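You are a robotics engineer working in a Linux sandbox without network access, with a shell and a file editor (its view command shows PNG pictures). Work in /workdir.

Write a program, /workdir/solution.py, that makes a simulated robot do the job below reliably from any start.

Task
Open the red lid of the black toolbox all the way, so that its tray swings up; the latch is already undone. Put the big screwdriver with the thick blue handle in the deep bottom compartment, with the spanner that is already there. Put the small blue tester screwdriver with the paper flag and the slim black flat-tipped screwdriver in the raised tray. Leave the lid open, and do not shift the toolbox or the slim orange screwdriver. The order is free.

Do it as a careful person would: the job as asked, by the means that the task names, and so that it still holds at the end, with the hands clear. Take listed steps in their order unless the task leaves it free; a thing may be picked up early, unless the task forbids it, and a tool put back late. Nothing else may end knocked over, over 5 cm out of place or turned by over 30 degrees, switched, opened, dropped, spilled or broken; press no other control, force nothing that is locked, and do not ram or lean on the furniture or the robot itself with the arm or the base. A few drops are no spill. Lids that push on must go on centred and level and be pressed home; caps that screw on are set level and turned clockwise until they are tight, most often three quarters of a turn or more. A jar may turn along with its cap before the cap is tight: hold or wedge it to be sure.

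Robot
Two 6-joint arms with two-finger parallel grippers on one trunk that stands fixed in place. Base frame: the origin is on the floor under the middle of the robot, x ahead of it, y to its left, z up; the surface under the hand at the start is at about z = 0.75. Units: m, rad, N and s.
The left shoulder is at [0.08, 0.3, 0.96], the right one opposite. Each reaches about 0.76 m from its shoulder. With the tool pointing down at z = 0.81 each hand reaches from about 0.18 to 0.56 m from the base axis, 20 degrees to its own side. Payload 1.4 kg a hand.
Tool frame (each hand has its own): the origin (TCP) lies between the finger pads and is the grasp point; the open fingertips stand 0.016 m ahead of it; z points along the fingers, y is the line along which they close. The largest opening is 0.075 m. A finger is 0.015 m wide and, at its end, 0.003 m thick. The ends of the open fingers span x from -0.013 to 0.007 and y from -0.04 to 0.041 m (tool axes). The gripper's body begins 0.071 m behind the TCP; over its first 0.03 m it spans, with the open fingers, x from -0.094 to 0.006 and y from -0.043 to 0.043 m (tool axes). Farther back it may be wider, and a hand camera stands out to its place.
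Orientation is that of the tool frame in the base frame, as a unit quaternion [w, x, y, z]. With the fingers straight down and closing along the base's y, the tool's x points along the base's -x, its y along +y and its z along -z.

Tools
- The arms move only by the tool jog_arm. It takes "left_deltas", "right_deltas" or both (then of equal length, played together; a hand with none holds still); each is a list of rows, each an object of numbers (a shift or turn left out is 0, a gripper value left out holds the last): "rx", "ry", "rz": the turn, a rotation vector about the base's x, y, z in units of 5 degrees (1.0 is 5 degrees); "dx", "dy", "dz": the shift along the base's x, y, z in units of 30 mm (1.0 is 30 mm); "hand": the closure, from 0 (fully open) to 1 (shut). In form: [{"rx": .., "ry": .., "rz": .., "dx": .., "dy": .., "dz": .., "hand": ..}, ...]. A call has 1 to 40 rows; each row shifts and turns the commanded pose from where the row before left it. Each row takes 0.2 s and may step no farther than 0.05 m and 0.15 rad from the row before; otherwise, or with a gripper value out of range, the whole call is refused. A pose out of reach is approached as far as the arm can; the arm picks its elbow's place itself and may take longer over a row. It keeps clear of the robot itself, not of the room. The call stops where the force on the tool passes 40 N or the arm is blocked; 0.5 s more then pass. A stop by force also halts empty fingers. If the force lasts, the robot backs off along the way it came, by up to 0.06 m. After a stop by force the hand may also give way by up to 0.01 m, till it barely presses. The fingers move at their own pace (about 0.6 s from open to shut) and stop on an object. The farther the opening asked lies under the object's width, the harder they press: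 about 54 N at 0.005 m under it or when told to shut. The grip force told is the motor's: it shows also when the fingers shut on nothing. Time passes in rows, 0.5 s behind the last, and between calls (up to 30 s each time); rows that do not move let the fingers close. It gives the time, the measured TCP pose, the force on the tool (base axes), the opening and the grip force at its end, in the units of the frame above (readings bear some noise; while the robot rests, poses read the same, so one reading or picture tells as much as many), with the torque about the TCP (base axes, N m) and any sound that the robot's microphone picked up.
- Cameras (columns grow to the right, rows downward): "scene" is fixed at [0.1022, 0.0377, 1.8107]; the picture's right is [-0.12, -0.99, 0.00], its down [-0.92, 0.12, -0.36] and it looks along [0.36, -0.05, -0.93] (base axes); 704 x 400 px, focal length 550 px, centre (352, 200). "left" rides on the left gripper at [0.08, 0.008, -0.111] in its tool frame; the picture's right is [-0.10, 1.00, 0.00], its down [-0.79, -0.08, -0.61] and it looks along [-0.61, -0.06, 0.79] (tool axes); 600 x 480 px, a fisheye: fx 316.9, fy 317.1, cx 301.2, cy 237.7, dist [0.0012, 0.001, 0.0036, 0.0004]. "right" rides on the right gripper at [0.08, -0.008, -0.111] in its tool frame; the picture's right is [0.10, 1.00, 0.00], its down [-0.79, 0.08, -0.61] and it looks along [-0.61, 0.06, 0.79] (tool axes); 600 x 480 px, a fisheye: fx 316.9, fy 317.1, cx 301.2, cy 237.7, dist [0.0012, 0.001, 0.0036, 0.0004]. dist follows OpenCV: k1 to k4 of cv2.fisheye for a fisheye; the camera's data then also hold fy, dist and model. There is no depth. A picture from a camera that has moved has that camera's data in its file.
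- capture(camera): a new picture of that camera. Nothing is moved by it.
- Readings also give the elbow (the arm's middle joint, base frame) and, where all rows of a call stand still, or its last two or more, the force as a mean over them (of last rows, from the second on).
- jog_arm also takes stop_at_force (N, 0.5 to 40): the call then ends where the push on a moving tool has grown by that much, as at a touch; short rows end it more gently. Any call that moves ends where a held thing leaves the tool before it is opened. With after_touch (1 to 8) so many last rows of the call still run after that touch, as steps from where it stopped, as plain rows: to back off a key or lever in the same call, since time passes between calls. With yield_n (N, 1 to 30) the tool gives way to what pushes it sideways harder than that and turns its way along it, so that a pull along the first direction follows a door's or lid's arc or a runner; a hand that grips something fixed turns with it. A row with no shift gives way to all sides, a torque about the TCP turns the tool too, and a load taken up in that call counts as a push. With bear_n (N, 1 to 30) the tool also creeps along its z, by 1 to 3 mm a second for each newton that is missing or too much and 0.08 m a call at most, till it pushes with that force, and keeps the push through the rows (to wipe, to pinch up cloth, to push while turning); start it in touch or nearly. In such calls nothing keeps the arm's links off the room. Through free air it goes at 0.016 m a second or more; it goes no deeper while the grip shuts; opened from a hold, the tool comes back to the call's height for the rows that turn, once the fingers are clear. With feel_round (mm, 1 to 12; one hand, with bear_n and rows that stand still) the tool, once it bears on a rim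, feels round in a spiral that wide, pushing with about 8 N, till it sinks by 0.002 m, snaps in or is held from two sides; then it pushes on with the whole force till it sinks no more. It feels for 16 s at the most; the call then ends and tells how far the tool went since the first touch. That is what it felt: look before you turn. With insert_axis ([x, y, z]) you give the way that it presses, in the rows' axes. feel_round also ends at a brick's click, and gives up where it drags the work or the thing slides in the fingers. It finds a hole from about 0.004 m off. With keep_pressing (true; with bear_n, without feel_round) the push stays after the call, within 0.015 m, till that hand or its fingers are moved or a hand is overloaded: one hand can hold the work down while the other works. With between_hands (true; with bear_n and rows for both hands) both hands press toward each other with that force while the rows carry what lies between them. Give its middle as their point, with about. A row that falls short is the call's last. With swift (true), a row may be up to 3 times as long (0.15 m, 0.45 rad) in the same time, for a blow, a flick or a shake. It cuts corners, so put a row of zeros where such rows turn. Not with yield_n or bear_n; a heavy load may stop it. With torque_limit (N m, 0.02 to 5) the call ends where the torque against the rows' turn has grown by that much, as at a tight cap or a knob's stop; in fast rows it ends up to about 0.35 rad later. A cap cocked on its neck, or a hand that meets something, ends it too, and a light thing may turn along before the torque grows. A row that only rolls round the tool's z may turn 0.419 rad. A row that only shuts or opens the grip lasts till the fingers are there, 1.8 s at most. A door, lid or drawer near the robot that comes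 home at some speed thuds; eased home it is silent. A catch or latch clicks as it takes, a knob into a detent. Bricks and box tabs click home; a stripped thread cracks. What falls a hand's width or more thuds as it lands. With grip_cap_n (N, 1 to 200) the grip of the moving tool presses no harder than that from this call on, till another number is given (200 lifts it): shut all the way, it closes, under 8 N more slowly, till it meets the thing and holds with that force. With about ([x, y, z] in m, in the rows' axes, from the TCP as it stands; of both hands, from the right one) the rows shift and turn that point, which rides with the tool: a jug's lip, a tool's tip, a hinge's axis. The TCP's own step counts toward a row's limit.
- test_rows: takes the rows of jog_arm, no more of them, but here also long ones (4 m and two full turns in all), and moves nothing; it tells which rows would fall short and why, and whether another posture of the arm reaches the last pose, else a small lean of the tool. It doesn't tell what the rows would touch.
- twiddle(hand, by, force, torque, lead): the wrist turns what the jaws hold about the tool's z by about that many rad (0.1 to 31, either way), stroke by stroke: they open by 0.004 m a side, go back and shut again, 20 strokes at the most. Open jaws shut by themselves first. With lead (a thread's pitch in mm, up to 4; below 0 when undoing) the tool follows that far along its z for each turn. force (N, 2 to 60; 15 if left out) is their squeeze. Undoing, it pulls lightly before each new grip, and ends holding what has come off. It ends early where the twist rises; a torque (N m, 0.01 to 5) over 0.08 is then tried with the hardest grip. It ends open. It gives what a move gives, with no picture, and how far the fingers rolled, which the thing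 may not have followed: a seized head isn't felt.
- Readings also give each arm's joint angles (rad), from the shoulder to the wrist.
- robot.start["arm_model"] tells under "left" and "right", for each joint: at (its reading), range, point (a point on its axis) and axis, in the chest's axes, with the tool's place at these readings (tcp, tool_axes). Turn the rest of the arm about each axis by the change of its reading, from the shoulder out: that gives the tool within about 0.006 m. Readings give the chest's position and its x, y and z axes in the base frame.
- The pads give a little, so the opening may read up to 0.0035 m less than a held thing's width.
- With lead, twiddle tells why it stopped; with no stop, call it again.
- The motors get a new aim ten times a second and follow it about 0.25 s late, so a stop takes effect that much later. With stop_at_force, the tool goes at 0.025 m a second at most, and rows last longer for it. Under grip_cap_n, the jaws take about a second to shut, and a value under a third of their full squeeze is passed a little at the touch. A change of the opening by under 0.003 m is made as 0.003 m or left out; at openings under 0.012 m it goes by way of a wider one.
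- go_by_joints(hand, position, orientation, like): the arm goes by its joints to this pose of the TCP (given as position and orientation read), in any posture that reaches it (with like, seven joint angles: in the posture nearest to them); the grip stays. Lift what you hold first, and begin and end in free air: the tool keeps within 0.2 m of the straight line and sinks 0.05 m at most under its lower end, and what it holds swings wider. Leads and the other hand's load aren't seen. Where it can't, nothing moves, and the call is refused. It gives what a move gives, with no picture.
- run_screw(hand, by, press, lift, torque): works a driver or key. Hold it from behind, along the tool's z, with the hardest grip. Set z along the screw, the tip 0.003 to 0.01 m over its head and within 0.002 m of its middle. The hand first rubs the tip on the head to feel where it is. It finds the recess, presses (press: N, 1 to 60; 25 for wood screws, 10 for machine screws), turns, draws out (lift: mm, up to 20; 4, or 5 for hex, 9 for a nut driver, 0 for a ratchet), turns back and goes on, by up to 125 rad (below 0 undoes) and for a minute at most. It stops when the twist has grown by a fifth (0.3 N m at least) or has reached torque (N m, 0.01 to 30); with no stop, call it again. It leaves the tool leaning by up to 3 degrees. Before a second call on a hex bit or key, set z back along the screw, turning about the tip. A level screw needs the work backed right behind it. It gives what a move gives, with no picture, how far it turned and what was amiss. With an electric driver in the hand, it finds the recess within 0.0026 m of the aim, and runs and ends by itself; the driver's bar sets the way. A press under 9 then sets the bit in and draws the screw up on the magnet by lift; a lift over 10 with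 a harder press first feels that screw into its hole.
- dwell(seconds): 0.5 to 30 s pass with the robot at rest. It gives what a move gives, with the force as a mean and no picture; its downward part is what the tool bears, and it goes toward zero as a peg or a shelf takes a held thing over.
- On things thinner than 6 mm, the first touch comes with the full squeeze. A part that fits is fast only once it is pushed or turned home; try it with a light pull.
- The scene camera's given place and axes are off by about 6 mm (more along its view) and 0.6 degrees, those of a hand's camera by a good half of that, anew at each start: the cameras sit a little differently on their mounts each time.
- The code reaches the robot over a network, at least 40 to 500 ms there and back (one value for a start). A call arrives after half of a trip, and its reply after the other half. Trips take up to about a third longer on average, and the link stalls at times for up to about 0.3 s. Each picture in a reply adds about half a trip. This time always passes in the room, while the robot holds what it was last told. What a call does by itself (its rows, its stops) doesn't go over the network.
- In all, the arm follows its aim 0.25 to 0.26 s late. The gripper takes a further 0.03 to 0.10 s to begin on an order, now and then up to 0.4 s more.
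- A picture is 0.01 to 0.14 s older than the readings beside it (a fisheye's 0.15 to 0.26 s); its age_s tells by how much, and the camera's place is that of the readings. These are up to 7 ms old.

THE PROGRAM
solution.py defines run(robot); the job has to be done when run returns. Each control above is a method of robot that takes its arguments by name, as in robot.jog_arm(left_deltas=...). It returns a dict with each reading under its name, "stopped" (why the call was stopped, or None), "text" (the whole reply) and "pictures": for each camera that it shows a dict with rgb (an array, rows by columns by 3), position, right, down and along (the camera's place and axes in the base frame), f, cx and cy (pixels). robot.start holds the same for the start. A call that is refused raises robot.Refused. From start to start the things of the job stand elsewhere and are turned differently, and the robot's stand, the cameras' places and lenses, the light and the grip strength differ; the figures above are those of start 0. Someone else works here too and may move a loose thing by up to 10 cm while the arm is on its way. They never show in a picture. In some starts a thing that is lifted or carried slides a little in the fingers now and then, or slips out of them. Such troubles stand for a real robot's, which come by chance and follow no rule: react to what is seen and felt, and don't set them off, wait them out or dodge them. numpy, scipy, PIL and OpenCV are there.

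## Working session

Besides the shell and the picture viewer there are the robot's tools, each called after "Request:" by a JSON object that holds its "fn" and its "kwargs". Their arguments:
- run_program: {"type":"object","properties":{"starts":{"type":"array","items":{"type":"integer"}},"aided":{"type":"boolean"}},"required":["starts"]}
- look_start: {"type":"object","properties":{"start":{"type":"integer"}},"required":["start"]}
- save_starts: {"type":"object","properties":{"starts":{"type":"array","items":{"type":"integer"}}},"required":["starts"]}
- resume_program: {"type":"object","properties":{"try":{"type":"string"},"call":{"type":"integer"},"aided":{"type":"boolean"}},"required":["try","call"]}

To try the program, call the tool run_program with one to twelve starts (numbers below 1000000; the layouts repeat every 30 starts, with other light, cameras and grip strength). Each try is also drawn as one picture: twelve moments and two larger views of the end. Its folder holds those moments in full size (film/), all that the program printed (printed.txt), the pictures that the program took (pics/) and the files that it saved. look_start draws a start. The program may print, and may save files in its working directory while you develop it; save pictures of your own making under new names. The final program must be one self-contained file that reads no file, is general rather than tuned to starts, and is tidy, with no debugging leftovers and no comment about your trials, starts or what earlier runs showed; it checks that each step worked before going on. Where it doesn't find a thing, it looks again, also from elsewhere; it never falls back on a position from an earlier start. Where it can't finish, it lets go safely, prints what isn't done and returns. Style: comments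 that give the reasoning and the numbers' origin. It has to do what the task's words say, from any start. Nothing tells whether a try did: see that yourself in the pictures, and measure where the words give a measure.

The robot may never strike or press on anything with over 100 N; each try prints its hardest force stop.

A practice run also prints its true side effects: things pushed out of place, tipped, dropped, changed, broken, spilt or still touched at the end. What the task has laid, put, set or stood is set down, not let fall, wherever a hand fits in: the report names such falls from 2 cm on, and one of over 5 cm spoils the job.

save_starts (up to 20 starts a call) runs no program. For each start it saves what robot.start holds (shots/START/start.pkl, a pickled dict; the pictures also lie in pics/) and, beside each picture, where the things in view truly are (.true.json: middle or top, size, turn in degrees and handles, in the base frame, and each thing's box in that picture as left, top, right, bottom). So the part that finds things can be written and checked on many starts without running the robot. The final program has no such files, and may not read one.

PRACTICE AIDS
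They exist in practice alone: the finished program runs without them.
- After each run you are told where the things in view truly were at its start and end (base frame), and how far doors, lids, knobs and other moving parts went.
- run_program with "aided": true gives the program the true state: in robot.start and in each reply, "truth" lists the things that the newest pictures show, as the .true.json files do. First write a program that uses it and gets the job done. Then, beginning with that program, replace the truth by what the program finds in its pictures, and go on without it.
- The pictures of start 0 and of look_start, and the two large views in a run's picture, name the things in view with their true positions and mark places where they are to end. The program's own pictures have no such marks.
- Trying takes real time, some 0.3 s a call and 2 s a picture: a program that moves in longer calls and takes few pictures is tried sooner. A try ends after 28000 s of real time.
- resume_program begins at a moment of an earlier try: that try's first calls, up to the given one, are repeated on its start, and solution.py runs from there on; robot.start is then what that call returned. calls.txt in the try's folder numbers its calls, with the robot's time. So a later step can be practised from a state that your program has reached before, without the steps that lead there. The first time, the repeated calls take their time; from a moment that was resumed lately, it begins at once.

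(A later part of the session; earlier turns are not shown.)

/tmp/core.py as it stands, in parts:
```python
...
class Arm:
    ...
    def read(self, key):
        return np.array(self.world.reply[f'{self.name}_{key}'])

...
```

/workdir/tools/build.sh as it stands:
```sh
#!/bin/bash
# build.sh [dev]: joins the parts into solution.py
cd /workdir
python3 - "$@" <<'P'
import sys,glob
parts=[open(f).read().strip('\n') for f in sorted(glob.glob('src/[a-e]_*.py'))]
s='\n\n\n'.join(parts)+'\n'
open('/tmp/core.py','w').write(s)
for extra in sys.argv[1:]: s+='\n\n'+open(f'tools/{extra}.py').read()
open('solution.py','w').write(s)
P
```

```bash
cd /workdir && cat src/d_plan.py
```

```text
# ---------------------------------------------------------------------------------------------------------- planning
# Costs are scaled so that 1 is a mild drawback; from TOO_COSTLY on, something would touch or be out of reach.

STAND_OFF = 0.04        # a grasp is approached straight along the fingers from this far
LET_GO = 0.008          # the fingers open by this much to let go
TRAVEL_GAP = 0.04       # kept from everything on the way; covers the errors of an arm that has not yet seen the box
TOO_COSTLY = 50
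DETOUR = 3              # the cost of setting a screwdriver down on the table and taking it anew
GRASP_RANGE = np.array([[-35 * DEG, -30 * DEG, -0.015], [42 * DEG, 30 * DEG, 0.008]])


def crowding(gaps, wanted):
    """Cost of passing closer than wanted: 1 for 4 mm too close, and steep under 3 mm from touching."""
    return (over(wanted - gaps).max(-1) / 0.004) ** 2 + (over(np.minimum(wanted, 0.003) - gaps).max(-1) / 0.001) ** 2


def spread(tool):
    """The opening for a grasp: 10 mm to spare on either side."""
    return tool.thickness + 0.02


def grasp_pose(tool, flip, x, lying=None):
    """The pose at which the shut fingers hold the handle, their lowest corner on what it lies on.

    x: the hand's pitch and lean, and its shift along the handle. lying: (middle, heading), if not the present ones.
    """
    middle, heading = lying or (tool.middle, tool.heading)
    pitch, lean, shift = np.moveaxis(x, -1, 0)
    R = attitude(heading + flip * np.pi, pitch, lean)
    inward = attitude(heading + flip * np.pi, 0.0, lean)[..., 2]
    tip = TIP_CORNERS[0] + np.clip(0.5 - pitch, 0, 1)[..., None] * (TIP_CORNERS[1] - TIP_CORNERS[0])
    radius = tool.thickness / 2
    depth = (radius - (radius + 0.002) * abs(np.sin(lean))) / np.cos(lean)
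    depth -= 0.006 * np.sin(abs(pitch)) * over(1 - 2 * abs(pitch))      # the corner is this much lower than tip
    taken = middle + (tool.grip + shift)[..., None] * turn(2, heading)[..., 0]
    return taken + depth[..., None] * inward - apply(R, tip), R


def in_hand(tool, p, R):
    """The screwdriver's middle and axis in the tool frame, once the fingers have centred it."""
    back = np.swapaxes(R, -1, -2)
    taken, axis = apply(back, tool.handle() - p), unit(back @ tool.axis() * [1, 0, 1])
    return taken * [1, 0, 1] - tool.grip * axis, axis


def grasp_style(tool, x):
    """Leaning lifts one fingertip off the table, which a slim handle bears badly."""
    return ((x / [0.6, 0.12 + 6 * tool.thickness, 0.01]) ** 2).sum(-1)


def grasp_cost(world, arm, tool, flip, x, lying=None):
    """Judges the grasp and its stand-off. 16 mm of room cover the errors of an arm that sees little of the box."""
    p, R = grasp_pose(tool, flip, x, lying)
    cost, bay = grasp_style(tool, x), TABLETOP if lying else tool.bay
    if bay == TABLETOP:                         # the camera is to see the handle past the box before the hand goes down
        ray = apply(R, arm.mount[0] - STAND_OFF * UP)[..., None, :] * np.linspace(0.15, 1, 7)[:, None]
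        room = DistanceField.to_blocks(world.to_box(p[..., None, :] + ray), BULK).min(-1)
        cost = cost + (over(0.008 - room) / 0.003) ** 2
    for back in (0, STAND_OFF):
        q = arm.joints(p - back * R[..., 2], R)
        cost = cost + arm.strain(q) + crowding(world.gaps(arm, q, hand_balls(spread(tool)), tool, bay), 0.016)
    return cost


def laid(world, tool, bay, flip, x):
    """The screwdriver's middle and heading once it lies at x."""
    return (world.from_box(vec(x[..., 0], x[..., 1], bay.floor * MM + tool.thickness / 2)),
            world.x[2] + (0.5 + flip) * np.pi + x[..., 3])


def lay_pose(world, tool, hold, bay, flip, x):
    """x: the screwdriver's middle (x, y) in the box frame, its gap to the floor, its skew and dip, the hand's lean."""
    middle, heading = laid(world, tool, bay, flip, x)
    own_y = vec(0, np.sign(-hold[1][..., 0]), 0)
    own = np.stack(np.broadcast_arrays(hold[1], own_y, np.cross(hold[1], own_y)), -2)
    R = turn(2, heading) @ turn(1, x[..., 4]) @ turn(0, x[..., 5]) @ own
    return middle + x[..., 2:3] * UP - apply(R, hold[0]), R


def lay_range(bay):
    """The bounds of x. Only where the hand fits in no deeper is the gap more than some 12 mm."""
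    return np.array([*bay.middles, (3, 40), (-bay.skew, bay.skew), (-17, 17), (-70, 70)]).T * np.repeat([MM, DEG], 3)


def lay_cost(world, arm, tool, hold, bay, flip, x):
    """Judges a place to lay it. With the box in full view the arm is good to 5 mm, so 11 mm of room are enough."""
    p, R = lay_pose(world, tool, hold, bay, flip, x)
    load, hand = tool.balls(*hold), hand_balls(tool.thickness + LET_GO)
    balls = np.concatenate([np.broadcast_to(hand, load.shape[:-2] + hand.shape), load], -2)
    cost = ((x[:, [2, 4, 5]] / [0.007, 0.1, 0.6]) ** 2).sum(-1)
    if bay == TABLETOP:                         # 15 pixels inside the bare table, where it will be seen again
        pixels = world.overview.project(p[:, None] + load[..., :3] @ np.swapaxes(R, -1, -2))
        cost += (over(15 - View.sample(world.overview.inland, pixels)).max(-1) / 2) ** 2
    else:
        middle, heading = laid(world, tool, bay, flip, x)
        axis = turn(2, heading)[..., 0]
        lying, handle = tool.balls(middle, axis), world.to_box(middle + tool.grip * axis)
        off_lane = abs(handle[:, :1] - np.array(bay.lanes) * MM).min(-1)
        cost += 20 * np.tanh((off_lane / 0.04) ** 2)    # bounded, since it is only a wish
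        cost += (x[:, 3] / 0.3) ** 2 + ((x[:, 1] - np.mean(bay.middles[1]) * MM) / 0.04) ** 2
        for other in world.tools:
            if other.bay == bay and other is not tool:  # beside it, not on top of it
                cost += (over(0.004 + lying[..., 3] - other.distance(lying[..., :3])).max(-1) / 0.005) ** 2
    for back in (0, 0.025):
        q = arm.joints(p - back * R[..., 2], R)
        gaps = world.gaps(arm, q, balls, tool)  # the hand's body counts most, since it would shove the box
        cost += arm.strain(q) + crowding(gaps, 0.011) + crowding(gaps[:, FINGER_BALLS:len(hand)], 0.011)
    return cost


@dataclass
class Carry:
    """A plan to take a screwdriver and lay it down. The flips turn the hand and the laid tool end for end."""
    cost: float
    arm: Arm
    grasp_flip: int
    grasp: np.ndarray
    bay: Bay
    lay_flip: int
    lay: np.ndarray


def plan_stowing(world, arm, tool, grasp_flip, lay_flip, reach_it=True):
    """The best grasp and place together, since the grasp decides how the hand will stand in the box."""
    def cost(x):
        hold = in_hand(tool, *grasp_pose(tool, grasp_flip, x[:, :3]))
        taking = grasp_cost(world, arm, tool, grasp_flip, x[:, :3]) if reach_it else grasp_style(tool, x[:, :3])
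        return taking + lay_cost(world, arm, tool, hold, tool.goal, lay_flip, x[:, 3:])

    total, x = search(cost, *np.hstack([GRASP_RANGE, lay_range(tool.goal)]), samples=600)
    return Carry(total, arm, grasp_flip, x[:3], tool.goal, lay_flip, x[3:])


def plan_relay(world, tool):
    """A move to a place on the table from which the best grasp for the box can be had, by either hand."""
    last = min((plan_stowing(world, arm, tool, a, b, False) for arm in world.arms for a in (0, 1) for b in (0, 1)),
               key=lambda plan: plan.cost)
    plans = []
    for arm, flip in product(world.arms, (0, 1)):
        taking, grasp = search(lambda x: grasp_cost(world, arm, tool, flip, x), *GRASP_RANGE)
        if taking < TOO_COSTLY:
            hold = in_hand(tool, *grasp_pose(tool, flip, grasp))
            passing, lay = search(lambda x: lay_cost(world, arm, tool, hold, TABLETOP, 0, x) + grasp_cost(
                world, last.arm, tool, last.grasp_flip, last.grasp, laid(world, tool, TABLETOP, 0, x)),
                *lay_range(TABLETOP), samples=1500)
            plans.append(Carry(taking + passing + last.cost + DETOUR, arm, flip, grasp, TABLETOP, 0, lay))
    return plans


def plan_carry(world, tool, may_relay):
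    """The best of all direct ways. A detour costs about 12 with its extra grasp, so only then is one looked for."""
    plans = [plan_stowing(world, arm, tool, a, b) for arm in world.arms for a in (0, 1) for b in (0, 1)]
    if may_relay and min(plan.cost for plan in plans) > 12:
        plans += plan_relay(world, tool)
    best = min(plans, key=lambda plan: plan.cost)
    if best.cost > TOO_COSTLY:
        raise Setback(f'no way was found to carry {tool.name}')
    return best


def plan_laying(world, arm):
    """Where the hand can leave what it holds: in its place if that can be had, or else on the table."""
    for bay in (arm.tool.goal, TABLETOP):
        for flip in (0, 1):
            total, x = search(lambda x: lay_cost(world, arm, arm.tool, arm.hold, bay, flip, x), *lay_range(bay))
            if total < TOO_COSTLY * 0.7:
                return Carry(total, arm, None, None, bay, flip, x)
    raise Setback(f'no place was found to lay {arm.tool.name}')


def view_posture(world, arm, target, distance, elevation):
    """A posture from which the hand's camera has target in the free half of its picture, about as asked."""
    def postures(x):
        sight = turn(2, x[:, 0]) @ turn(1, x[:, 1] - np.pi / 2) @ DOWN @ turn(2, x[:, 3])
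        R = sight @ turn(1, 15 * DEG)                   # the fingers hide what lies over 30 degrees off their axis
        return arm.joints(target - x[:, 2:3] * sight[..., 2] - R @ arm.mount[0], R)

    def cost(x):                                        # x: the camera's bearing, elevation, distance and roll
        q = postures(x)
        wishes = ((x - [0, elevation, distance, 0]) / [0.4, 0.15, 0.04, 1]) ** 2
        return wishes.sum(-1) + arm.strain(q) + crowding(world.gaps(arm, q, arm.balls()), TRAVEL_GAP + 0.015)

    total, x = search(cost, [-2, 20 * DEG, 0.2, -1.5], [2, 100 * DEG, 0.6, 1.5])
    return total, postures(x[None])[0]


# The lid's catch is 8 mm deep, and under it there are 9 mm of room above the hanging latch. The hand is held level
# with its jaws open one above the other, and the lower fingertip goes into that room. It does not slide on the lid
# until that is half open, so it has to follow the catch's own arc, or it would drag the box along. After that it
# pushes on the lid's inside; at about 85 degrees the lid tips over and settles wide open.
HOOK_WAIT, HOOK_NEAR, HOOK_IN = np.array([[-125, 0, 100], [-90, 0, 91], [-71, 0, 91]]) * MM
HOOK_ARC = HINGE + (LID_RADIUS + MM) * turn(1, np.array([2, 6, 12, 20, 30, 40, 50]) * DEG) @ [-1, 0, 0]
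HOOK_PUSH = np.array([[10, 0, 207], [60, 0, 207], [125, 0, 197]]) * MM


def hook_pose(world, x, points):
    """The poses that put the lower fingertip's leading corner at these points.

    x: the hand's heading at the catch and over the tray, its pitch and its roll.
    """
    first, last, pitch, roll = np.moveaxis(x, -1, 0)[..., None]
    R = attitude(first + (last - first) * np.clip(points[:, 0] / 0.1, 0, 1), pitch) @ turn(2, roll)
    corner = np.where(R[..., 0, :1] > 0, *TIP_CORNERS) - vec(0, np.sign(R[..., 2, 1]) * FULL_OPENING / 2, 0)
    return world.from_box(points - apply(R, corner)), turn(2, world.x[2]) @ R


def plan_hook(world):
    """The arm and the hand's angles with which the lid is opened best."""
    def cost(arm, x):
        p, R = hook_pose(world, x, np.array([HOOK_WAIT, HOOK_IN, HOOK_ARC[-1], HOOK_PUSH[-1]]))
        # The lid is 35 mm deep, so the hand's body has to stay farther than that behind the pushing fingertip.
        body = world.to_box(p[:, -1:] + apply(R[:, -1:], BODY_BALLS[:, :3]))[..., 0] + BODY_BALLS[:, 3]
        style = ((x[:, :3] - [0, 0, 87 * DEG]) / [0.25, 0.4, 0.1]) ** 2
        return style.sum(-1) + arm.strain(arm.joints(p, R)).sum(-1) + crowding(HOOK_PUSH[-1, 0] - body, 0.05)

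    low, high = [-0.55, -0.55, 80 * DEG], [0.55, 0.55, 90 * DEG]
    plans = [(*search(lambda x: cost(arm, x), [*low, roll], [*high, roll], 100, 1), arm)
             for arm in world.arms for roll in (-np.pi / 2, np.pi / 2)]
    total, x, arm = min(plans, key=lambda plan: plan[0])
    if total > TOO_COSTLY:
        raise Setback('the lid is out of reach')
    return arm, x


def plan_route(world, arm, goal):
    """Postures, a row apart, from the present one to goal, and the room that is left at each."""
    ends, balls = np.array([arm.posture(), goal]), arm.balls()
    end_gaps, end_points = world.gaps(arm, ends, balls), arm.cover(ends, balls)[0]
    knots = np.r_[0, 0, 0, np.linspace(0, 1, 4), 1, 1, 1]

    def bends(count):
        """Shares of the way, closer near the ends where it is tight, and the weights of four bends at each."""
        shares = (1 - np.cos(np.linspace(0, np.pi, count))) / 2
        weights = BSpline.design_matrix(shares, knots, 3).toarray()[:, 1:-1]
        return lambda x: ends[0] + shares[:, None] * (ends[1] - ends[0]) + weights @ x.reshape(*x.shape[:-1], 4, 6)

    def faults(q):
        # The room that is asked for round each ball grows, as it moves away, from what it has at either end.
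        away = norm(arm.cover(q, balls)[0][..., None, :, :] - end_points)
        wanted = np.minimum((end_gaps - 0.002 + 0.3 * away).min(-2), TRAVEL_GAP)
        gaps = world.gaps(arm, q, balls)
        return gaps, wanted, over(arm.strain(q) - arm.strain(ends).max())

    def cost(x):
        gaps, wanted, strain = faults(coarse(x))
        short = (over(wanted - gaps).max(-1) / 0.007) ** 2
        tight = (over(np.minimum(wanted, 0.013) - gaps).max(-1) / 0.0006) ** 2      # a moving arm strays by 9 mm
        return (short + tight + strain).mean(-1) + (x ** 2).sum(-1)

    coarse, fine, best = bends(24), bends(200), None
    for raised, folded in ((0, 0), (0.3, 0), (0.6, 0.3), (0.3, 0.7)):      # first guesses: shoulder back, elbow in
        x = np.tile([0, -raised - folded / 2, folded, raised / 2 - folded / 2, 0, 0], 4)
        total, x = lowest(cost, np.full(24, -1.5), np.full(24, 1.5), [x], 60)
        gaps, wanted, _ = faults(fine(x))
        if (gaps > np.minimum(wanted, 0.013) - 0.004).all() and (best is None or total < best[0]):
            best = total, fine(x), gaps.min(-1)
        if best and best[0] < 3:
            break
    if best is None:
        raise Setback(f'no free way was found for the {arm.name} arm')
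    _, q, room = best
    p, R, _ = forward(arm.side, q)
    steps = np.maximum(norm(np.diff(p, axis=0)), 0.3 * norm(rotvec(R[1:] @ np.swapaxes(R[:-1], 1, 2))))
    rows = np.r_[0, np.cumsum(steps / np.clip(0.7 * room[1:], 0.007, 0.03))]            # slow where it is tight
    chosen = np.searchsorted(rows, np.linspace(0, rows[-1], int(rows[-1]) + 2)[1:]).clip(0, len(q) - 1)
    return q[chosen], room[chosen]
```

```bash
cd /workdir && cat src/e_job.py
```

```text
# ----------------------------------------------------------------------------------------------------------- the job

PARKED = np.array([1.3, 0.3, 1.3, 1.15, 0, 0])          # swung out to the side, 0.2 m over the table
AHEAD = np.array([0.5, 0.0, TABLE + 0.1])               # the middle of what the hands can reach
ROUNDS = 24                                             # the job takes five if nothing goes wrong
TURNS = 6                                               # tries for each screwdriver, and for the lid
# The table from its near edge to beyond the hands' reach.
WORK_AREA = np.array([[x, y, TABLE] for x in (0.21, 0.8) for y in (-0.8, 0.8)])
# Where a hand camera looks for what the scene camera misses: beside the box, before it, behind it, farther off, in it.
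HAUNTS = np.array([[0, 270, 0], [0, -270, 0], [-190, 0, 0], [170, 200, 0], [170, -200, 0],
                   [-120, 420, 0], [-120, -420, 0], [0, 0, 50]]) * MM


def mirrored(arm, q):
    return q * [arm.side, 1, 1, 1, arm.side, arm.side]


def travel(world, arm, goal):
    if norm(goal - arm.posture()) > 0.03:
        arm.follow(plan_route(world, arm, goal)[0])


def park(world, but=None):
    """One arm works at a time; the other one waits at the side."""
    for arm in world.arms:
        if arm is not but and norm(mirrored(arm, PARKED) - arm.posture()) > 0.2:
            travel(world, arm, mirrored(arm, PARKED))


def clear_the_view(world, arm):
    """Nothing is known yet of what lies under the hand, so it goes straight up before it swings aside."""
    arm.is_aside = True
    arm.calibrate(world.robot.start)
    p, R = arm.pose()
    arm.slide(p + 0.07 * UP, R, 0.02)
    way = np.linspace(arm.posture(), mirrored(arm, PARKED), 19)
    for part in (way[1:9], way[9:]):
        arm.follow(part)
        if arm.mount_support < 140:                     # of some 150 points: something dark was behind the fingers
            arm.calibrate(world.robot.capture(camera=arm.name))


def look_at_box(world, arm):
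    """From the front and 0.4 m away the whole outline is in view, which ties this arm's readings to the box."""
    for distance, elevation in ((0.38, 45 * DEG), (0.45, 60 * DEG)):
        travel(world, arm, view_posture(world, arm, world.from_box(0.08 * UP), distance, elevation)[1])
        if world.look(arm).fits:
            return
    raise Setback(f'the {arm.name} hand does not see the toolbox as expected')


def look_down(world, target, distance, arms):
    """A picture from above target, by that one of these arms which gets there best."""
    ways = [(*view_posture(world, arm, target, distance, 85 * DEG), arm) for arm in arms]
    _, q, arm = min(ways, key=lambda way: way[0])
    park(world, arm)
    if not arm.knows_box:
        look_at_box(world, arm)
    travel(world, arm, q)
    return world.look(arm)


def look_inside(world, arms):
    """From 0.36 m the bottom and the tray together just fit into the part of the picture above the fingers."""
    return look_down(world, world.from_box(np.array([50, 0, 90]) * MM), 0.36, arms)


def identify(view, tools, bay, centre, reach, enough):
    """Places those of the tools that the view shows in that bay. The best match is settled first, and masked."""
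    tools = list(tools)
    while tools:
        (score, middle, heading), tool = max(((spot(view, tool, bay, centre, reach), tool) for tool in tools),
                                             key=lambda match: match[0][0])
        if score < enough:
            break
        tool.bay, tool.middle, tool.heading, tool.score = bay, middle, heading, score
        view.hide_tool(tool)
        tools.remove(tool)


def view_of(world, view, bay):
    """The part of a view in which that bay's floor shows."""
    if bay == TABLETOP:
        view = copy(view) if view.arm else view.through(WORK_AREA, 0)
        world.hide_box(view)
        return view
    for z in (bay.floor + 8, bay.walls[2]):
        view = view.through(world.from_box(bay.corners(z)), 4)
    if view.ground == 'table':
        view.ground = 'box'
    if bay == BOTTOM:
        view.hide(world.from_box(np.vstack([TRAY.corners(TRAY.floor), TRAY.corners(TRAY.walls[2])])), 0)
    return view


def find_on_table(world, view, tools, centre, reach):
    """Places those of the tools that lie within reach of centre. Returns the view of the bare table round them."""
    view = view_of(world, view, TABLETOP)
    span = np.linspace(-reach, reach, 20) / 2
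    view.hide_off_table(vec(centre[0] + span[:, None], centre[1] + span, TABLE))
    for tool in world.tools:
        if tool.bay == TABLETOP and tool not in tools:
            view.hide_tool(tool)
    identify(copy(view), tools, TABLETOP, centre, reach, SURE if view.arm else SEEN)
    return view


def find_in_bay(world, view, tool, bay, earlier):
    """Seeks it in the box: by what has changed since an earlier view if there is one, and otherwise by its colours."""
    view = view_of(world, world.change(view, earlier, bay) if earlier else view, bay)
    identify(view, [tool], bay, world.from_box(bay.corners(0).mean(0)), 0.13, SURE)


def unstowed(world):
    return [tool for tool in world.tools if tool.goal and not world.is_stowed(tool)]


def survey(world):
    """Finds the box and the screwdrivers, with both arms out of the way."""
    park(world)
    view = world.capture()
    if not world.recognise_box(view):
        for arm in world.arms:
            travel(world, arm, view_posture(world, arm, AHEAD, 0.45, 60 * DEG)[1])
            recognised = world.recognise_box(world.capture(arm))
            park(world)
            if recognised:
                break
        else:
            raise Setback('the toolbox was not recognised')
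        world.place(view, world.x)
    # The orange one keeps its place if it is out of sight; the others may have been moved, and must be seen anew.
    for tool in world.tools:
        if tool.goal and tool.bay == TABLETOP:
            tool.bay = None
    held = [arm.tool for arm in world.arms]
    tools = [tool for tool in world.tools if tool.bay in (None, TABLETOP) and tool not in held]
    world.overview = find_on_table(world, view, tools, world.from_box(0 * UP), 0.6)
    world.overview.inland = cv2.distanceTransform(world.overview.free, cv2.DIST_L2, 3)
    for tool in unstowed(world):
        if tool.bay == tool.goal and not tool.score:    # it was laid there, but counts only once it is seen
            find_in_bay(world, view, tool, tool.goal, world.scene)
    world.scene = view


def search_box(world, tool):
    view = look_inside(world, [tool.before.arm] if tool.before else world.arms)
    for other in world.tools:
        if other.bay and 'blue' in other.colour:        # one blue handle is easily taken for the other
            view.hide_tool(other)
    for bay in (tool.goal, BOTTOM if tool.goal == TRAY else TRAY):
        if not tool.bay:
            find_in_bay(world, view, tool, bay, tool.before)


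def hunt(world, tool):
    """Looks for it from close by: where it seemed to be, where it left the hand, and then all round."""
    clues = [place for place in (tool.middle if tool.bay else None, tool.left_at) if place is not None]
    tool.bay = None
    for target in (*clues, *world.from_box(HAUNTS)):
        if (abs(world.to_box(target)[:2] - [0.03, 0]) > [0.095, 0.13]).any():       # not over the box or its tray
            view = look_down(world, target, 0.28, world.arms)
            find_on_table(world, view, [other for other in world.tools if not other.bay], target, 0.2)
        elif tool.left_at is not None:                  # only by way of a hand can it have got in there
            search_box(world, tool)
        if tool.bay:
            return
    raise Setback(f'{tool.name} was not found')


def open_lid(world):
    """Closes in on the catch with a look at each stop, since the fingertip has to hit it within 4 mm."""
    arm, x = plan_hook(world)
    look_at_box(world, arm)
    arm.set_opening(FULL_OPENING)

    def pose(point):
        p, R = hook_pose(world, x, point[None])
        return p[0], R[0]

    travel(world, arm, arm.joints(*pose(HOOK_WAIT)))
    for point in (HOOK_WAIT, HOOK_NEAR, HOOK_NEAR):
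        arm.settle(*pose(point))
        if not world.look(arm, 60).fits:                # so close, only the front of the box is in view
            raise Setback('the catch is not where it was expected')
    arm.settle(*pose(HOOK_NEAR), 0.001)
    arm.slide(*pose((HOOK_NEAR + HOOK_IN) / 2))
    arm.slide(*pose(HOOK_IN), 0.005)
    for point in HOOK_ARC:
        arm.slide(*pose(point), 0.007)
    world.is_open = True                                # for the way back; the next survey tells whether it is
    for point in HOOK_PUSH:
        arm.slide(*pose(point), 0.012, free=False)
    arm.slide(*pose(HOOK_PUSH[0] - [0.06, 0, 0]), 0.012)


def touch_down(arm, p, R, down):
    """Lowers the fingertips in steps of 3 mm until they stall 7 mm behind their aim, which takes about 5 N."""
    aimed, reached = -0.012, p[2] - arm.pose()[0][2]    # depths under p
    while aimed < 0.02:
        before, aimed = reached, max(aimed, reached) + 0.003        # a joint that breaks free may run ahead
        arm.follow([arm.joints(p + aimed * down, R)], free=False)
        reached = p[2] - arm.pose()[0][2]
        if abs(reached - before) < 0.0012 and aimed - reached > 0.007:
            break


def take(world, tool, plan):
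    """Goes to the screwdriver, makes sure that it is still there, grips it and lifts it."""
    arm = plan.arm
    park(world, arm)
    if not arm.knows_box:
        look_at_box(world, arm)
    arm.set_opening(spread(tool))
    p, R = grasp_pose(tool, plan.grasp_flip, plan.grasp)
    travel(world, arm, arm.joints(p - STAND_OFF * R[:, 2], R))
    for _ in range(3):
        view = world.look(arm)
        # If it is missing here twice and found again from above each time, it is just hard to see from here.
        if tool.bay == TABLETOP and not world.sight(view_of(world, view, TABLETOP), tool) and tool.tries % 3:
            raise Setback(f'{tool.name} is not where it was seen')
        p, R = grasp_pose(tool, plan.grasp_flip, plan.grasp)
        if norm(p - STAND_OFF * R[:, 2] - arm.pose()[0]) < 0.012:
            break
        arm.settle(p - STAND_OFF * R[:, 2], R, 0.005)
    down = R[:, 2] - (R[:, 2] @ tool.axis()) * tool.axis()      # keeps the handle midway between the fingers
    down /= -down[2]
    arm.slide(p - 0.025 * down, R)
    arm.settle(p - 0.015 * down, R, 0.003)
    if tool.bay == TRAY:                                # the tray hangs on links and is not to be pressed
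        arm.settle(p - 0.002 * down, R)
    else:                                               # heights are known to 5 mm, too little for a slim handle
        touch_down(arm, p, R, down)
        if tool.thickness > 0.02:                       # for a thick one the fingertips need not keep pressing
            arm.slide(*arm.pose())
    arm.close_on(tool.thickness)
    reached, R = arm.pose()
    arm.tool, arm.hold = tool, in_hand(tool, reached + (reached[2] - p[2]) * down, R)
    if not arm.holds():
        arm.tool = None
        arm.set_opening(spread(tool))
    arm.slide(reached - STAND_OFF * R[:, 2], R)
    if arm.tool is None:
        raise Setback(f'{tool.name} was missed')
    tool.bay, tool.tries = None, 0


def check_hold(arm):
    if not arm.holds():
        tool, arm.tool = arm.tool, None
        tool.left_at = np.r_[arm.pose()[0][:2], TABLE]
        raise Setback(f'{tool.name} has left the hand')


def lay(world, plan, just_surveyed=False):
    """Carries what the hand holds to its place, lets go of it there and backs off."""
    arm, tool = plan.arm, plan.arm.tool

    def pose():
        _, plan.lay = lowest(lambda x: lay_cost(world, arm, tool, arm.hold, plan.bay, plan.lay_flip, x),
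                             *lay_range(plan.bay), [plan.lay])
        return lay_pose(world, tool, arm.hold, plan.bay, plan.lay_flip, plan.lay)

    # The way is broken for a look before it gets tight, and again just short of its end.
    check_hold(arm)
    world.look(arm)
    postures, room = plan_route(world, arm, arm.joints(*pose()))
    arm.follow(postures[:np.flatnonzero(room >= min(0.025, room.max()))[-1] + 1])
    check_hold(arm)
    if not world.look(arm).shows_box and plan.bay != TABLETOP and not just_surveyed:
        raise Setback('the toolbox is not where it was expected')
    p, R = pose()
    travel(world, arm, arm.joints(p - 0.015 * R[:, 2], R))
    check_hold(arm)
    world.look(arm)
    p, R = lay_pose(world, tool, arm.hold, plan.bay, plan.lay_flip, plan.lay)
    arm.slide(p, R, 0.006)
    check_hold(arm)
    arm.set_opening(arm.opening() + LET_GO + 0.002)
    arm.tool, tool.bay, tool.score = None, plan.bay, 0.0
    tool.middle, tool.heading = laid(world, tool, plan.bay, plan.lay_flip, plan.lay)
    tool.left_at = tool.middle
    arm.slide(p - 0.025 * R[:, 2], R, 0.008)


def next_step(world):
    """Does what is due, judging by a fresh look. Returns whether there was anything left to try."""
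    for arm in world.arms:
        if not arm.is_aside:
            clear_the_view(world, arm)
        if arm.tool:
            check_hold(arm)
    survey(world)
    for arm in world.arms:
        if arm.tool:
            lay(world, plan_laying(world, arm), just_surveyed=True)
            return True
    if not world.is_open:
        world.lid_turns += 1
        if world.lid_turns <= TURNS:
            open_lid(world)
        return world.lid_turns <= TURNS
    left = [tool for tool in unstowed(world) if tool.turns < TURNS]
    if left:
        # One that was laid but not yet seen comes first; one that keeps failing lets the others go ahead.
        tool = min(left, key=lambda tool: (tool.bay != tool.goal, tool.turns // 3))
        tool.turns += 1
        if tool.bay != TABLETOP or tool.score < SURE or tool.tries:
            hunt(world, tool)
        if not world.is_stowed(tool):
            tool.tries += 1
            plan = plan_carry(world, tool, tool.turns < TURNS - 1)
            if tool.bay == TABLETOP and 'black' in tool.colour:     # in the black box it will show only as a change
                tool.before = look_inside(world, [plan.arm])
            take(world, tool, plan)
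            lay(world, plan)
    return bool(left)


def let_go(arm):
    """The last resort: lowers what the hand holds until it touches, leaves it there and rises again."""
    p, R = arm.pose()
    with suppress(Setback):
        arm.send([{'dz': (TABLE + 0.015 - p[2]) / 0.03 / 40}] * 40, stop_at_force=8)
    arm.set_opening(arm.opening() + LET_GO)
    arm.tool = None
    arm.slide(p, R)


def run(robot):
    """Each round begins with both arms parked and a look from above, which also checks the round before it."""
    world = World(robot)
    for _ in range(ROUNDS):
        try:
            if not next_step(world):
                break
        except Setback as setback:
            print(f'Setback: {setback}.')
    else:                                               # out of rounds in the middle of a step
        with suppress(Setback):
            for arm in world.arms:
                if arm.tool:
                    let_go(arm)
            survey(world)
    undone = [] if world.is_open else ['the lid is not open']
    undone += [f'{tool.name} was not seen in its place' for tool in unstowed(world)]
    if undone:
        print(f'Not done: {"; ".join(undone)}.')
    else:
        print('Done: the lid is open and the screwdrivers are in their places.')
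```

```bash
cd /workdir && tools/build.sh dev && python3 -m pyflakes /tmp/core.py; python3 -c "import ast;ast.parse(open('solution.py').read())"; cat tools/dev.py | head -80
```

```text
# ---- development wrapper
import pickle, time, traceback
np.set_printoptions(precision=1, suppress=True, linewidth=200)
LOG = []
BAYNAME = {None: None, BOTTOM: 'bottom', TRAY: 'tray', TABLETOP: 'table'}
NAMES = ['big cross-head screwdriver', 'slim flat screwdriver', 'mains tester screwdriver', 'slim cross-head screwdriver']
class Spy:
    def __init__(s, robot):
        s.r, s.start, s.truth, s.n, s.t = robot, robot.start, {}, 0, 0
        s.pics = 0; s.Refused = robot.Refused; s.note(robot.start)
    def note(s, reply):
        s.fresh = {t['name']: t for t in reply.get('truth', [])}
        s.truth.update(s.fresh)
        s.t = reply.get('time_s', s.t)
        return reply
    def __getattr__(s, name):
        def call(**kw):
            s.n += 1
            reply = s.note(getattr(s.r, name)(**kw))
            s.pics += name == 'capture'
            if 'sound' in reply.get('text', '').lower() or 'heard' in reply.get('text', '').lower():
                say('    SOUND', s.n, [l for l in reply['text'].split('\n') if 'sound' in l.lower() or 'heard' in l.lower()])
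            return reply
        return call
TEXT = open('log.txt', 'w')
def say(*a, loud=False):
    print(f'[{SPY.n:3d} {SPY.t:5.0f}s]', *a, file=TEXT, flush=True)
    if loud: print(*a)
def wrap(owner, name, after, before=None):
    f = owner[name] if isinstance(owner, dict) else getattr(owner, name)
    def g(*a, **k):
        t0 = time.process_time()
        if before: before(*a, **k)
        r = f(*a, **k)
        after(r, time.process_time() - t0, *a, **k)
        return r
    owner.__setitem__(name, g) if isinstance(owner, dict) else setattr(owner, name, g)
def box_truth():
    T = SPY.truth
    if 'toolbox' not in T: return None
    yaw = (T['toolbox']['yaw'] + 90) * DEG
    return np.r_[np.array(T['toolbox']['centre'][:2]) + 0.003 * np.array([np.cos(yaw), np.sin(yaw)]), yaw]
def on_capture(view, dt, world, arm=None):
    WORLD[0] = world
    LOG.append(dict(n=SPY.n, pic=SPY.n + SPY.pics, lens=view.lens, arm=arm and arm.name, reading=view.reading, x=world.x.copy(), cov=world.covariance.copy(), is_open=world.is_open,
                    mount=arm and arm.mount, opening=arm and arm.opening(), truth=dict(SPY.truth), fresh=list(SPY.fresh), reply={k: v for k, v in world.reply.items() if k not in ('pictures', 'arm_model')},
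                    tool=arm and arm.tool and world.tools.index(arm.tool), hold=arm and arm.hold,
                    tools=[(t.middle, t.heading, BAYNAME[t.bay]) for t in world.tools]))
def on_fit(r, dt, world, view, guess, is_open):
    x = r[0]; b = box_truth()
    msg = f'fit {view.arm.name if view.arm else "scene"} open={is_open} good {r[2]} share {r[3]:.2f}'
    if b is not None: msg += f' box err {(x[:3] - b) / [MM, MM, DEG]} lid {SPY.truth.get("toolbox lid", {}).get("now")}'
    else: msg += f' box {x[:3] / [MM, MM, DEG]}'
    if view.arm:
        rel = lambda x: (forward(view.arm.side, view.reading + view.arm.error(x))[0] - np.r_[x[:2], TABLE]) @ turn(2, x[2])
        msg += f' tcp {rel(x) / MM} moved {(rel(x) - rel(guess)) / MM} err {view.arm.error(x) / MM}'
    LOG[-1].setdefault('fits', []).append((x, r[2], r[3], is_open))
    say(msg, f'{dt:.1f}s')
def on_spot(r, dt, view, tool, bay, *a, **k):
    T = SPY.truth.get(NAMES[[t.name for t in screwdrivers()].index(tool.name)])
    e = '' if T is None or r[1] is None else f'err {(r[1] - T["centre"]) / MM} {(r[2] / DEG - T["yaw"] + 180) % 360 - 180:.1f}'
    say(f'  spot {view.arm.name if view.arm else "scene"} {tool.name[4:14]} {BAYNAME[bay]} {r[0]:.2f}', None if r[1] is None else (r[1] / MM, round(r[2] / DEG)), e, f'{dt:.1f}s')
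MOVES = []
def before_send(arm, rows, **k): MOVES.append(dict(n=SPY.n + 1, arm=arm.name, rows=rows, aim=arm.aim, before=arm.reading(), held=arm.tool is not None))
def on_send(r, dt, arm, rows, **k): MOVES[-1].update(after=arm.reading(), joints=arm.read('joint angles'), force=arm.read('force'), t=SPY.t, width=arm.opening())
def on_follow(r, dt, arm, postures, free=True):
    MOVES[-1].update(target=np.asarray(postures[-1]) - arm.error(), free=free)
    p, R = arm.pose(); P, Q, _ = forward(arm.side, np.asarray(postures[-1]))
    if VERBOSE: say(f'    {arm.name} rows {len(postures)} to {arm.world.to_box(P) / MM} off {(p - P) / MM} {rotvec(R @ Q.T) / DEG} F {arm.read("force")} w {arm.opening() / MM:.1f}')
def on_carry(r, dt, world, tool, *a):
    say(f'PLAN {tool.name}: {r.arm.name} cost {r.cost:.1f} flips {r.grasp_flip}{r.lay_flip} grasp {r.grasp / [DEG, DEG, MM]} {BAYNAME[r.bay]} {r.lay / [MM, MM, MM, DEG, DEG, DEG]} {dt:.1f}s')
def before_sight(w, view, tool): B4[:] = w.to_box(view.arm.pose()[0]), w.to_box(tool.middle)
def on_sight(r, dt, w, view, tool):
    T = SPY.truth.get(NAMES[w.tools.index(tool)]); b = box_truth(); e = ''
    if T and b is not None: e = ((w.to_box(tool.middle) - (T['centre'] - np.r_[b[:2], TABLE]) @ turn(2, b[2])) @ turn(2, tool.heading)) / MM
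    say(f'  sight {r} tcp moved', (w.to_box(view.arm.pose()[0]) - B4[0]) / MM, 'tool moved', (w.to_box(tool.middle) - B4[1]) / MM, 'err', e)
B4 = []
wrap(World, 'sight', on_sight, before_sight)
wrap(globals(), 'touch_down', lambda r, dt, arm, p, R, down: say('  touch', (arm.pose()[0] - p) / MM))
def held(arm):
python3.13: No module named pyflakes
```

Request:
{"fn": "run_program", "kwargs": {"starts": [100063,100030,100044,100086,100090,100060]}}

```text
start 100063: the program ran to its end; ended at 287 s after 123 calls; force stops 0; side effects: none; picture: runs/039_start100063/film.png
truly, at the start (base frame, m): toolbox lid middle [0.573, -0.05, 0.871], turned to -0.0 degrees (shut 0.0, open 120.0); big cross-head screwdriver middle [0.426, 0.161, 0.76], turned -90.0 degrees; mains tester screwdriver middle [0.458, -0.334, 0.756], turned 163.0 degrees; slim flat screwdriver middle [0.564, 0.206, 0.755], turned 118.0 degrees; tester flag label middle [0.446, -0.309, 0.754], turned to 4.0 degrees (shut 0.0, open 170.0); toolbox latch middle [0.496, -0.05, 0.81], turned to 160.0 degrees (shut 0.0, open 160.0); slim cross-head screwdriver middle [0.642, -0.45, 0.755], turned 0.0 degrees; toolbox middle [0.57, -0.05, 0.797], turned -90.0 degrees; toolbox handle middle [0.602, -0.05, 0.88], turned to -0.0 degrees (shut 0.0, open 90.0); right cable port cover middle [0.75, -0.399, 0.738], turned -90.0 degrees
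truly, at the end (base frame, m): toolbox lid middle [0.708, -0.05, 0.897], turned to 120.0 degrees (shut 0.0, open 120.0); big cross-head screwdriver middle [0.551, -0.038, 0.768], turned -114.0 degrees; toolbox bottom top [0.562, -0.05, 0.754], turned -90.0 degrees; mains tester screwdriver middle [0.663, -0.07, 0.868], turned 92.0 degrees; toolbox tray inside top [0.655, -0.075, 0.862], turned -90.0 degrees; slim flat screwdriver middle [0.682, -0.048, 0.867], turned 90.0 degrees
truly, parts that move: toolbox lid turns from 0 (shut) to 120 (open) degrees: -0 at the start, -0 to 120 on the way, 120 at the end; tester flag label turns from 0 (shut) to 170 (open) degrees: 4 at the start, 3.5 to 4.1 on the way, 3.5 at the end; toolbox latch turns from 0 (shut) to 160 (open) degrees: 160 at the start, 160 to 160 on the way, 160 at the end; toolbox handle turns from 0 (shut) to 90 (open) degrees: -0 at the start, -0 to -0 on the way, 0 at the end; left tray link turns from 0 (shut) to 120 (open) degrees: 120 at the start, 120 to 120 on the way, 120 at the end; toolbox tray turns from 0 (shut) to 120 (open) degrees: 120 at the start, 120 to 120 on the way, 120 at the end; right tray link turns from 0 (shut) to 120 (open) degrees: 120 at the start, 120 to 120 on the way, 120 at the end
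123 Done: the lid is open and the screwdrivers are in their places.
123 END cpu 45

start 100030: the program ran to its end; ended at 271 s after 130 calls; force stops 0; side effects: none; picture: runs/039_start100030/film.png
truly, at the start (base frame, m): toolbox lid middle [0.539, 0.044, 0.871], turned to -0.0 degrees (shut 0.0, open 120.0); big cross-head screwdriver middle [0.477, 0.302, 0.76], turned -43.0 degrees; mains tester screwdriver middle [0.584, -0.22, 0.756], turned -42.0 degrees; slim flat screwdriver middle [0.613, 0.21, 0.755], turned 175.0 degrees; tester flag label middle [0.585, -0.247, 0.754], turned to 4.0 degrees (shut 0.0, open 170.0); slim cross-head screwdriver middle [0.608, -0.356, 0.755], turned 0.0 degrees; toolbox latch middle [0.462, 0.044, 0.81], turned to 160.0 degrees (shut 0.0, open 160.0); toolbox handle middle [0.568, 0.044, 0.88], turned to -0.0 degrees (shut 0.0, open 90.0); toolbox middle [0.536, 0.044, 0.797], turned -90.0 degrees; right cable port cover middle [0.8, -0.399, 0.738], turned -90.0 degrees
truly, at the end (base frame, m): toolbox lid middle [0.674, 0.044, 0.897], turned to 120.0 degrees (shut 0.0, open 120.0); big cross-head screwdriver middle [0.517, 0.047, 0.763], turned -95.0 degrees; toolbox bottom top [0.528, 0.044, 0.754], turned -90.0 degrees; mains tester screwdriver middle [0.615, 0.012, 0.868], turned 95.0 degrees; toolbox tray inside top [0.621, 0.019, 0.862], turned -90.0 degrees; slim flat screwdriver middle [0.633, 0.04, 0.867], turned 93.0 degrees
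truly, parts that move: toolbox lid turns from 0 (shut) to 120 (open) degrees: -0 at the start, -0 to 120 on the way, 120 at the end; tester flag label turns from 0 (shut) to 170 (open) degrees: 4 at the start, 4 to 4.1 on the way, 4.1 at the end; toolbox latch turns from 0 (shut) to 160 (open) degrees: 160 at the start, 160 to 160 on the way, 160 at the end; toolbox handle turns from 0 (shut) to 90 (open) degrees: -0 at the start, -0 to -0 on the way, 0 at the end; toolbox tray turns from 0 (shut) to 120 (open) degrees: 120 at the start, 120 to 120 on the way, 120 at the end; right tray link turns from 0 (shut) to 120 (open) degrees: 120 at the start, 120 to 120 on the way, 120 at the end; left tray link turns from 0 (shut) to 120 (open) degrees: 120 at the start, 120 to 120 on the way, 120 at the end
130 Done: the lid is open and the screwdrivers are in their places.
130 END cpu 45

start 100044: the program ran to its end; ended at 257 s after 112 calls; force stops 0; side effects: none; picture: runs/039_start100044/film.png
truly, at the start (base frame, m): toolbox lid middle [0.539, -0.298, 0.871], turned to -0.0 degrees (shut 0.0, open 120.0); big cross-head screwdriver middle [0.481, -0.036, 0.76], turned 126.0 degrees; mains tester screwdriver middle [0.475, -0.516, 0.756], turned -133.0 degrees; toolbox tray inside top [0.546, -0.323, 0.834], turned -90.0 degrees; slim flat screwdriver middle [0.576, -0.077, 0.755], turned -92.0 degrees; tester flag label middle [0.448, -0.516, 0.754], turned to 4.0 degrees (shut 0.0, open 170.0); toolbox latch middle [0.462, -0.298, 0.81], turned to 160.0 degrees (shut 0.0, open 160.0); slim cross-head screwdriver middle [0.608, -0.698, 0.755], turned 0.0 degrees
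truly, at the end (base frame, m): toolbox lid middle [0.674, -0.298, 0.897], turned to 120.0 degrees (shut 0.0, open 120.0); big cross-head screwdriver middle [0.521, -0.298, 0.768], turned -82.0 degrees; toolbox bottom top [0.528, -0.298, 0.754], turned -90.0 degrees; mains tester screwdriver middle [0.622, -0.32, 0.868], turned -89.0 degrees; toolbox tray inside top [0.621, -0.323, 0.862], turned -90.0 degrees; slim flat screwdriver middle [0.634, -0.314, 0.867], turned 92.0 degrees; steel parts dish middle [0.38, 0.94, 0.762], turned -90.0 degrees
truly, parts that move: toolbox lid turns from 0 (shut) to 120 (open) degrees: -0 at the start, -0 to 120 on the way, 120 at the end; tester flag label turns from 0 (shut) to 170 (open) degrees: 4 at the start, -55.9 to 4.1 on the way, -55.6 at the end; toolbox latch turns from 0 (shut) to 160 (open) degrees: 160 at the start, 160 to 160 on the way, 160 at the end; toolbox handle turns from 0 (shut) to 90 (open) degrees: -0 at the start, -0 to -0 on the way, 0 at the end; toolbox tray turns from 0 (shut) to 120 (open) degrees: 120 at the start, 120 to 120 on the way, 120 at the end; left tray link turns from 0 (shut) to 120 (open) degrees: 120 at the start, 120 to 120 on the way, 120 at the end; right tray link turns from 0 (shut) to 120 (open) degrees: 120 at the start, 120 to 120 on the way, 120 at the end
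112 Done: the lid is open and the screwdrivers are in their places.
112 END cpu 39

start 100086: the program ran to its end; ended at 310 s after 139 calls; force stops 0; side effects: none; picture: runs/039_start100086/film.png
truly, at the start (base frame, m): toolbox lid middle [0.589, -0.16, 0.871], turned to -0.0 degrees (shut 0.0, open 120.0); big cross-head screwdriver middle [0.583, 0.035, 0.76], turned 20.0 degrees; mains tester screwdriver middle [0.67, -0.402, 0.756], turned 61.0 degrees; toolbox tray inside top [0.596, -0.185, 0.834], turned -90.0 degrees; slim flat screwdriver middle [0.656, 0.122, 0.755], turned 158.0 degrees; toolbox latch middle [0.512, -0.16, 0.81], turned to 160.0 degrees (shut 0.0, open 160.0); toolbox middle [0.586, -0.16, 0.797], turned -90.0 degrees; toolbox handle middle [0.618, -0.16, 0.88], turned to -0.0 degrees (shut 0.0, open 90.0); tester flag label middle [0.696, -0.396, 0.754], turned to 4.0 degrees (shut 0.0, open 170.0); slim cross-head screwdriver middle [0.658, -0.56, 0.755], turned 0.0 degrees
truly, at the end (base frame, m): toolbox lid middle [0.724, -0.16, 0.897], turned to 120.0 degrees (shut 0.0, open 120.0); big cross-head screwdriver middle [0.557, -0.16, 0.763], turned 77.0 degrees; toolbox bottom top [0.578, -0.16, 0.754], turned -90.0 degrees; mains tester screwdriver middle [0.669, -0.175, 0.868], turned 89.0 degrees; toolbox tray inside top [0.671, -0.185, 0.862], turned -90.0 degrees; slim flat screwdriver middle [0.685, -0.17, 0.866], turned 88.0 degrees
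truly, parts that move: toolbox lid turns from 0 (shut) to 120 (open) degrees: -0 at the start, -0 to 120 on the way, 120 at the end; toolbox latch turns from 0 (shut) to 160 (open) degrees: 160 at the start, 160 to 160 on the way, 160 at the end; toolbox handle turns from 0 (shut) to 90 (open) degrees: -0 at the start, -0 to -0 on the way, 0 at the end; tester flag label turns from 0 (shut) to 170 (open) degrees: 4 at the start, -11 to 4.1 on the way, -11 at the end; left tray link turns from 0 (shut) to 120 (open) degrees: 120 at the start, 120 to 120 on the way, 120 at the end; toolbox tray turns from 0 (shut) to 120 (open) degrees: 120 at the start, 120 to 120 on the way, 120 at the end; right tray link turns from 0 (shut) to 120 (open) degrees: 120 at the start, 120 to 120 on the way, 120 at the end
139 Done: the lid is open and the screwdrivers are in their places.
139 END cpu 56

start 100090: the program ran to its end; ended at 304 s after 134 calls; force stops 0; side effects: none; picture: runs/039_start100090/film.png
truly, at the start (base frame, m): toolbox lid middle [0.539, 0.044, 0.871], turned to -0.0 degrees (shut 0.0, open 120.0); big cross-head screwdriver middle [0.477, 0.302, 0.76], turned -43.0 degrees; mains tester screwdriver middle [0.584, -0.22, 0.756], turned -42.0 degrees; toolbox tray inside top [0.546, 0.019, 0.834], turned -90.0 degrees; slim flat screwdriver middle [0.613, 0.21, 0.755], turned 175.0 degrees; tester flag label middle [0.585, -0.247, 0.754], turned to 4.0 degrees (shut 0.0, open 170.0); slim cross-head screwdriver middle [0.608, -0.356, 0.755], turned 0.0 degrees; toolbox latch middle [0.462, 0.044, 0.81], turned to 160.0 degrees (shut 0.0, open 160.0); toolbox handle middle [0.568, 0.044, 0.88], turned to -0.0 degrees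 (shut 0.0, open 90.0); toolbox middle [0.536, 0.044, 0.797], turned -90.0 degrees; right cable port cover middle [0.8, -0.399, 0.738], turned -90.0 degrees
truly, at the end (base frame, m): toolbox lid middle [0.674, 0.044, 0.897], turned to 120.0 degrees (shut 0.0, open 120.0); big cross-head screwdriver middle [0.514, 0.044, 0.763], turned -96.0 degrees; toolbox bottom top [0.528, 0.044, 0.754], turned -90.0 degrees; mains tester screwdriver middle [0.619, 0.016, 0.868], turned 96.0 degrees; toolbox tray inside top [0.621, 0.019, 0.862], turned -90.0 degrees; slim flat screwdriver middle [0.632, 0.044, 0.867], turned 95.0 degrees
truly, parts that move: toolbox lid turns from 0 (shut) to 120 (open) degrees: -0 at the start, -0 to 120 on the way, 120 at the end; tester flag label turns from 0 (shut) to 170 (open) degrees: 4 at the start, 3.9 to 4.1 on the way, 3.9 at the end; toolbox latch turns from 0 (shut) to 160 (open) degrees: 160 at the start, 160 to 160 on the way, 160 at the end; toolbox handle turns from 0 (shut) to 90 (open) degrees: -0 at the start, -0 to -0 on the way, 0 at the end; toolbox tray turns from 0 (shut) to 120 (open) degrees: 120 at the start, 120 to 120 on the way, 120 at the end; left tray link turns from 0 (shut) to 120 (open) degrees: 120 at the start, 120 to 120 on the way, 120 at the end; right tray link turns from 0 (shut) to 120 (open) degrees: 120 at the start, 120 to 120 on the way, 120 at the end
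134 Done: the lid is open and the screwdrivers are in their places.
134 END cpu 46

start 100060: the program ran to its end; ended at 317 s after 139 calls; force stops 0; side effects: none; picture: runs/039_start100060/film.png
truly, at the start (base frame, m): toolbox lid middle [0.539, 0.044, 0.871], turned to -0.0 degrees (shut 0.0, open 120.0); big cross-head screwdriver middle [0.477, 0.302, 0.76], turned -43.0 degrees; mains tester screwdriver middle [0.584, -0.22, 0.756], turned -42.0 degrees; toolbox tray inside top [0.546, 0.019, 0.834], turned -90.0 degrees; slim flat screwdriver middle [0.613, 0.21, 0.755], turned 175.0 degrees; tester flag label middle [0.585, -0.247, 0.754], turned to 4.0 degrees (shut 0.0, open 170.0); slim cross-head screwdriver middle [0.608, -0.356, 0.755], turned 0.0 degrees; toolbox latch middle [0.462, 0.044, 0.81], turned to 160.0 degrees (shut 0.0, open 160.0); toolbox handle middle [0.568, 0.044, 0.88], turned to -0.0 degrees (shut 0.0, open 90.0); toolbox middle [0.536, 0.044, 0.797], turned -90.0 degrees; right cable port cover middle [0.8, -0.399, 0.738], turned -90.0 degrees
truly, at the end (base frame, m): toolbox lid middle [0.674, 0.044, 0.897], turned to 120.0 degrees (shut 0.0, open 120.0); big cross-head screwdriver middle [0.518, 0.057, 0.763], turned -94.0 degrees; toolbox bottom top [0.528, 0.044, 0.754], turned -90.0 degrees; mains tester screwdriver middle [0.622, 0.016, 0.868], turned 100.0 degrees; toolbox tray inside top [0.621, 0.019, 0.862], turned -90.0 degrees; slim flat screwdriver middle [0.636, 0.042, 0.867], turned 103.0 degrees
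truly, parts that move: toolbox lid turns from 0 (shut) to 120 (open) degrees: -0 at the start, -0 to 120 on the way, 120 at the end; tester flag label turns from 0 (shut) to 170 (open) degrees: 4 at the start, 4 to 4.2 on the way, 4.2 at the end; toolbox latch turns from 0 (shut) to 160 (open) degrees: 160 at the start, 160 to 160 on the way, 160 at the end; toolbox handle turns from 0 (shut) to 90 (open) degrees: -0 at the start, -0 to -0 on the way, 0 at the end; toolbox tray turns from 0 (shut) to 120 (open) degrees: 120 at the start, 120 to 120 on the way, 120 at the end; right tray link turns from 0 (shut) to 120 (open) degrees: 120 at the start, 120 to 120 on the way, 120 at the end; left tray link turns from 0 (shut) to 120 (open) degrees: 120 at the start, 120 to 120 on the way, 120 at the end
139 Done: the lid is open and the screwdrivers are in their places.
139 END cpu 46
```

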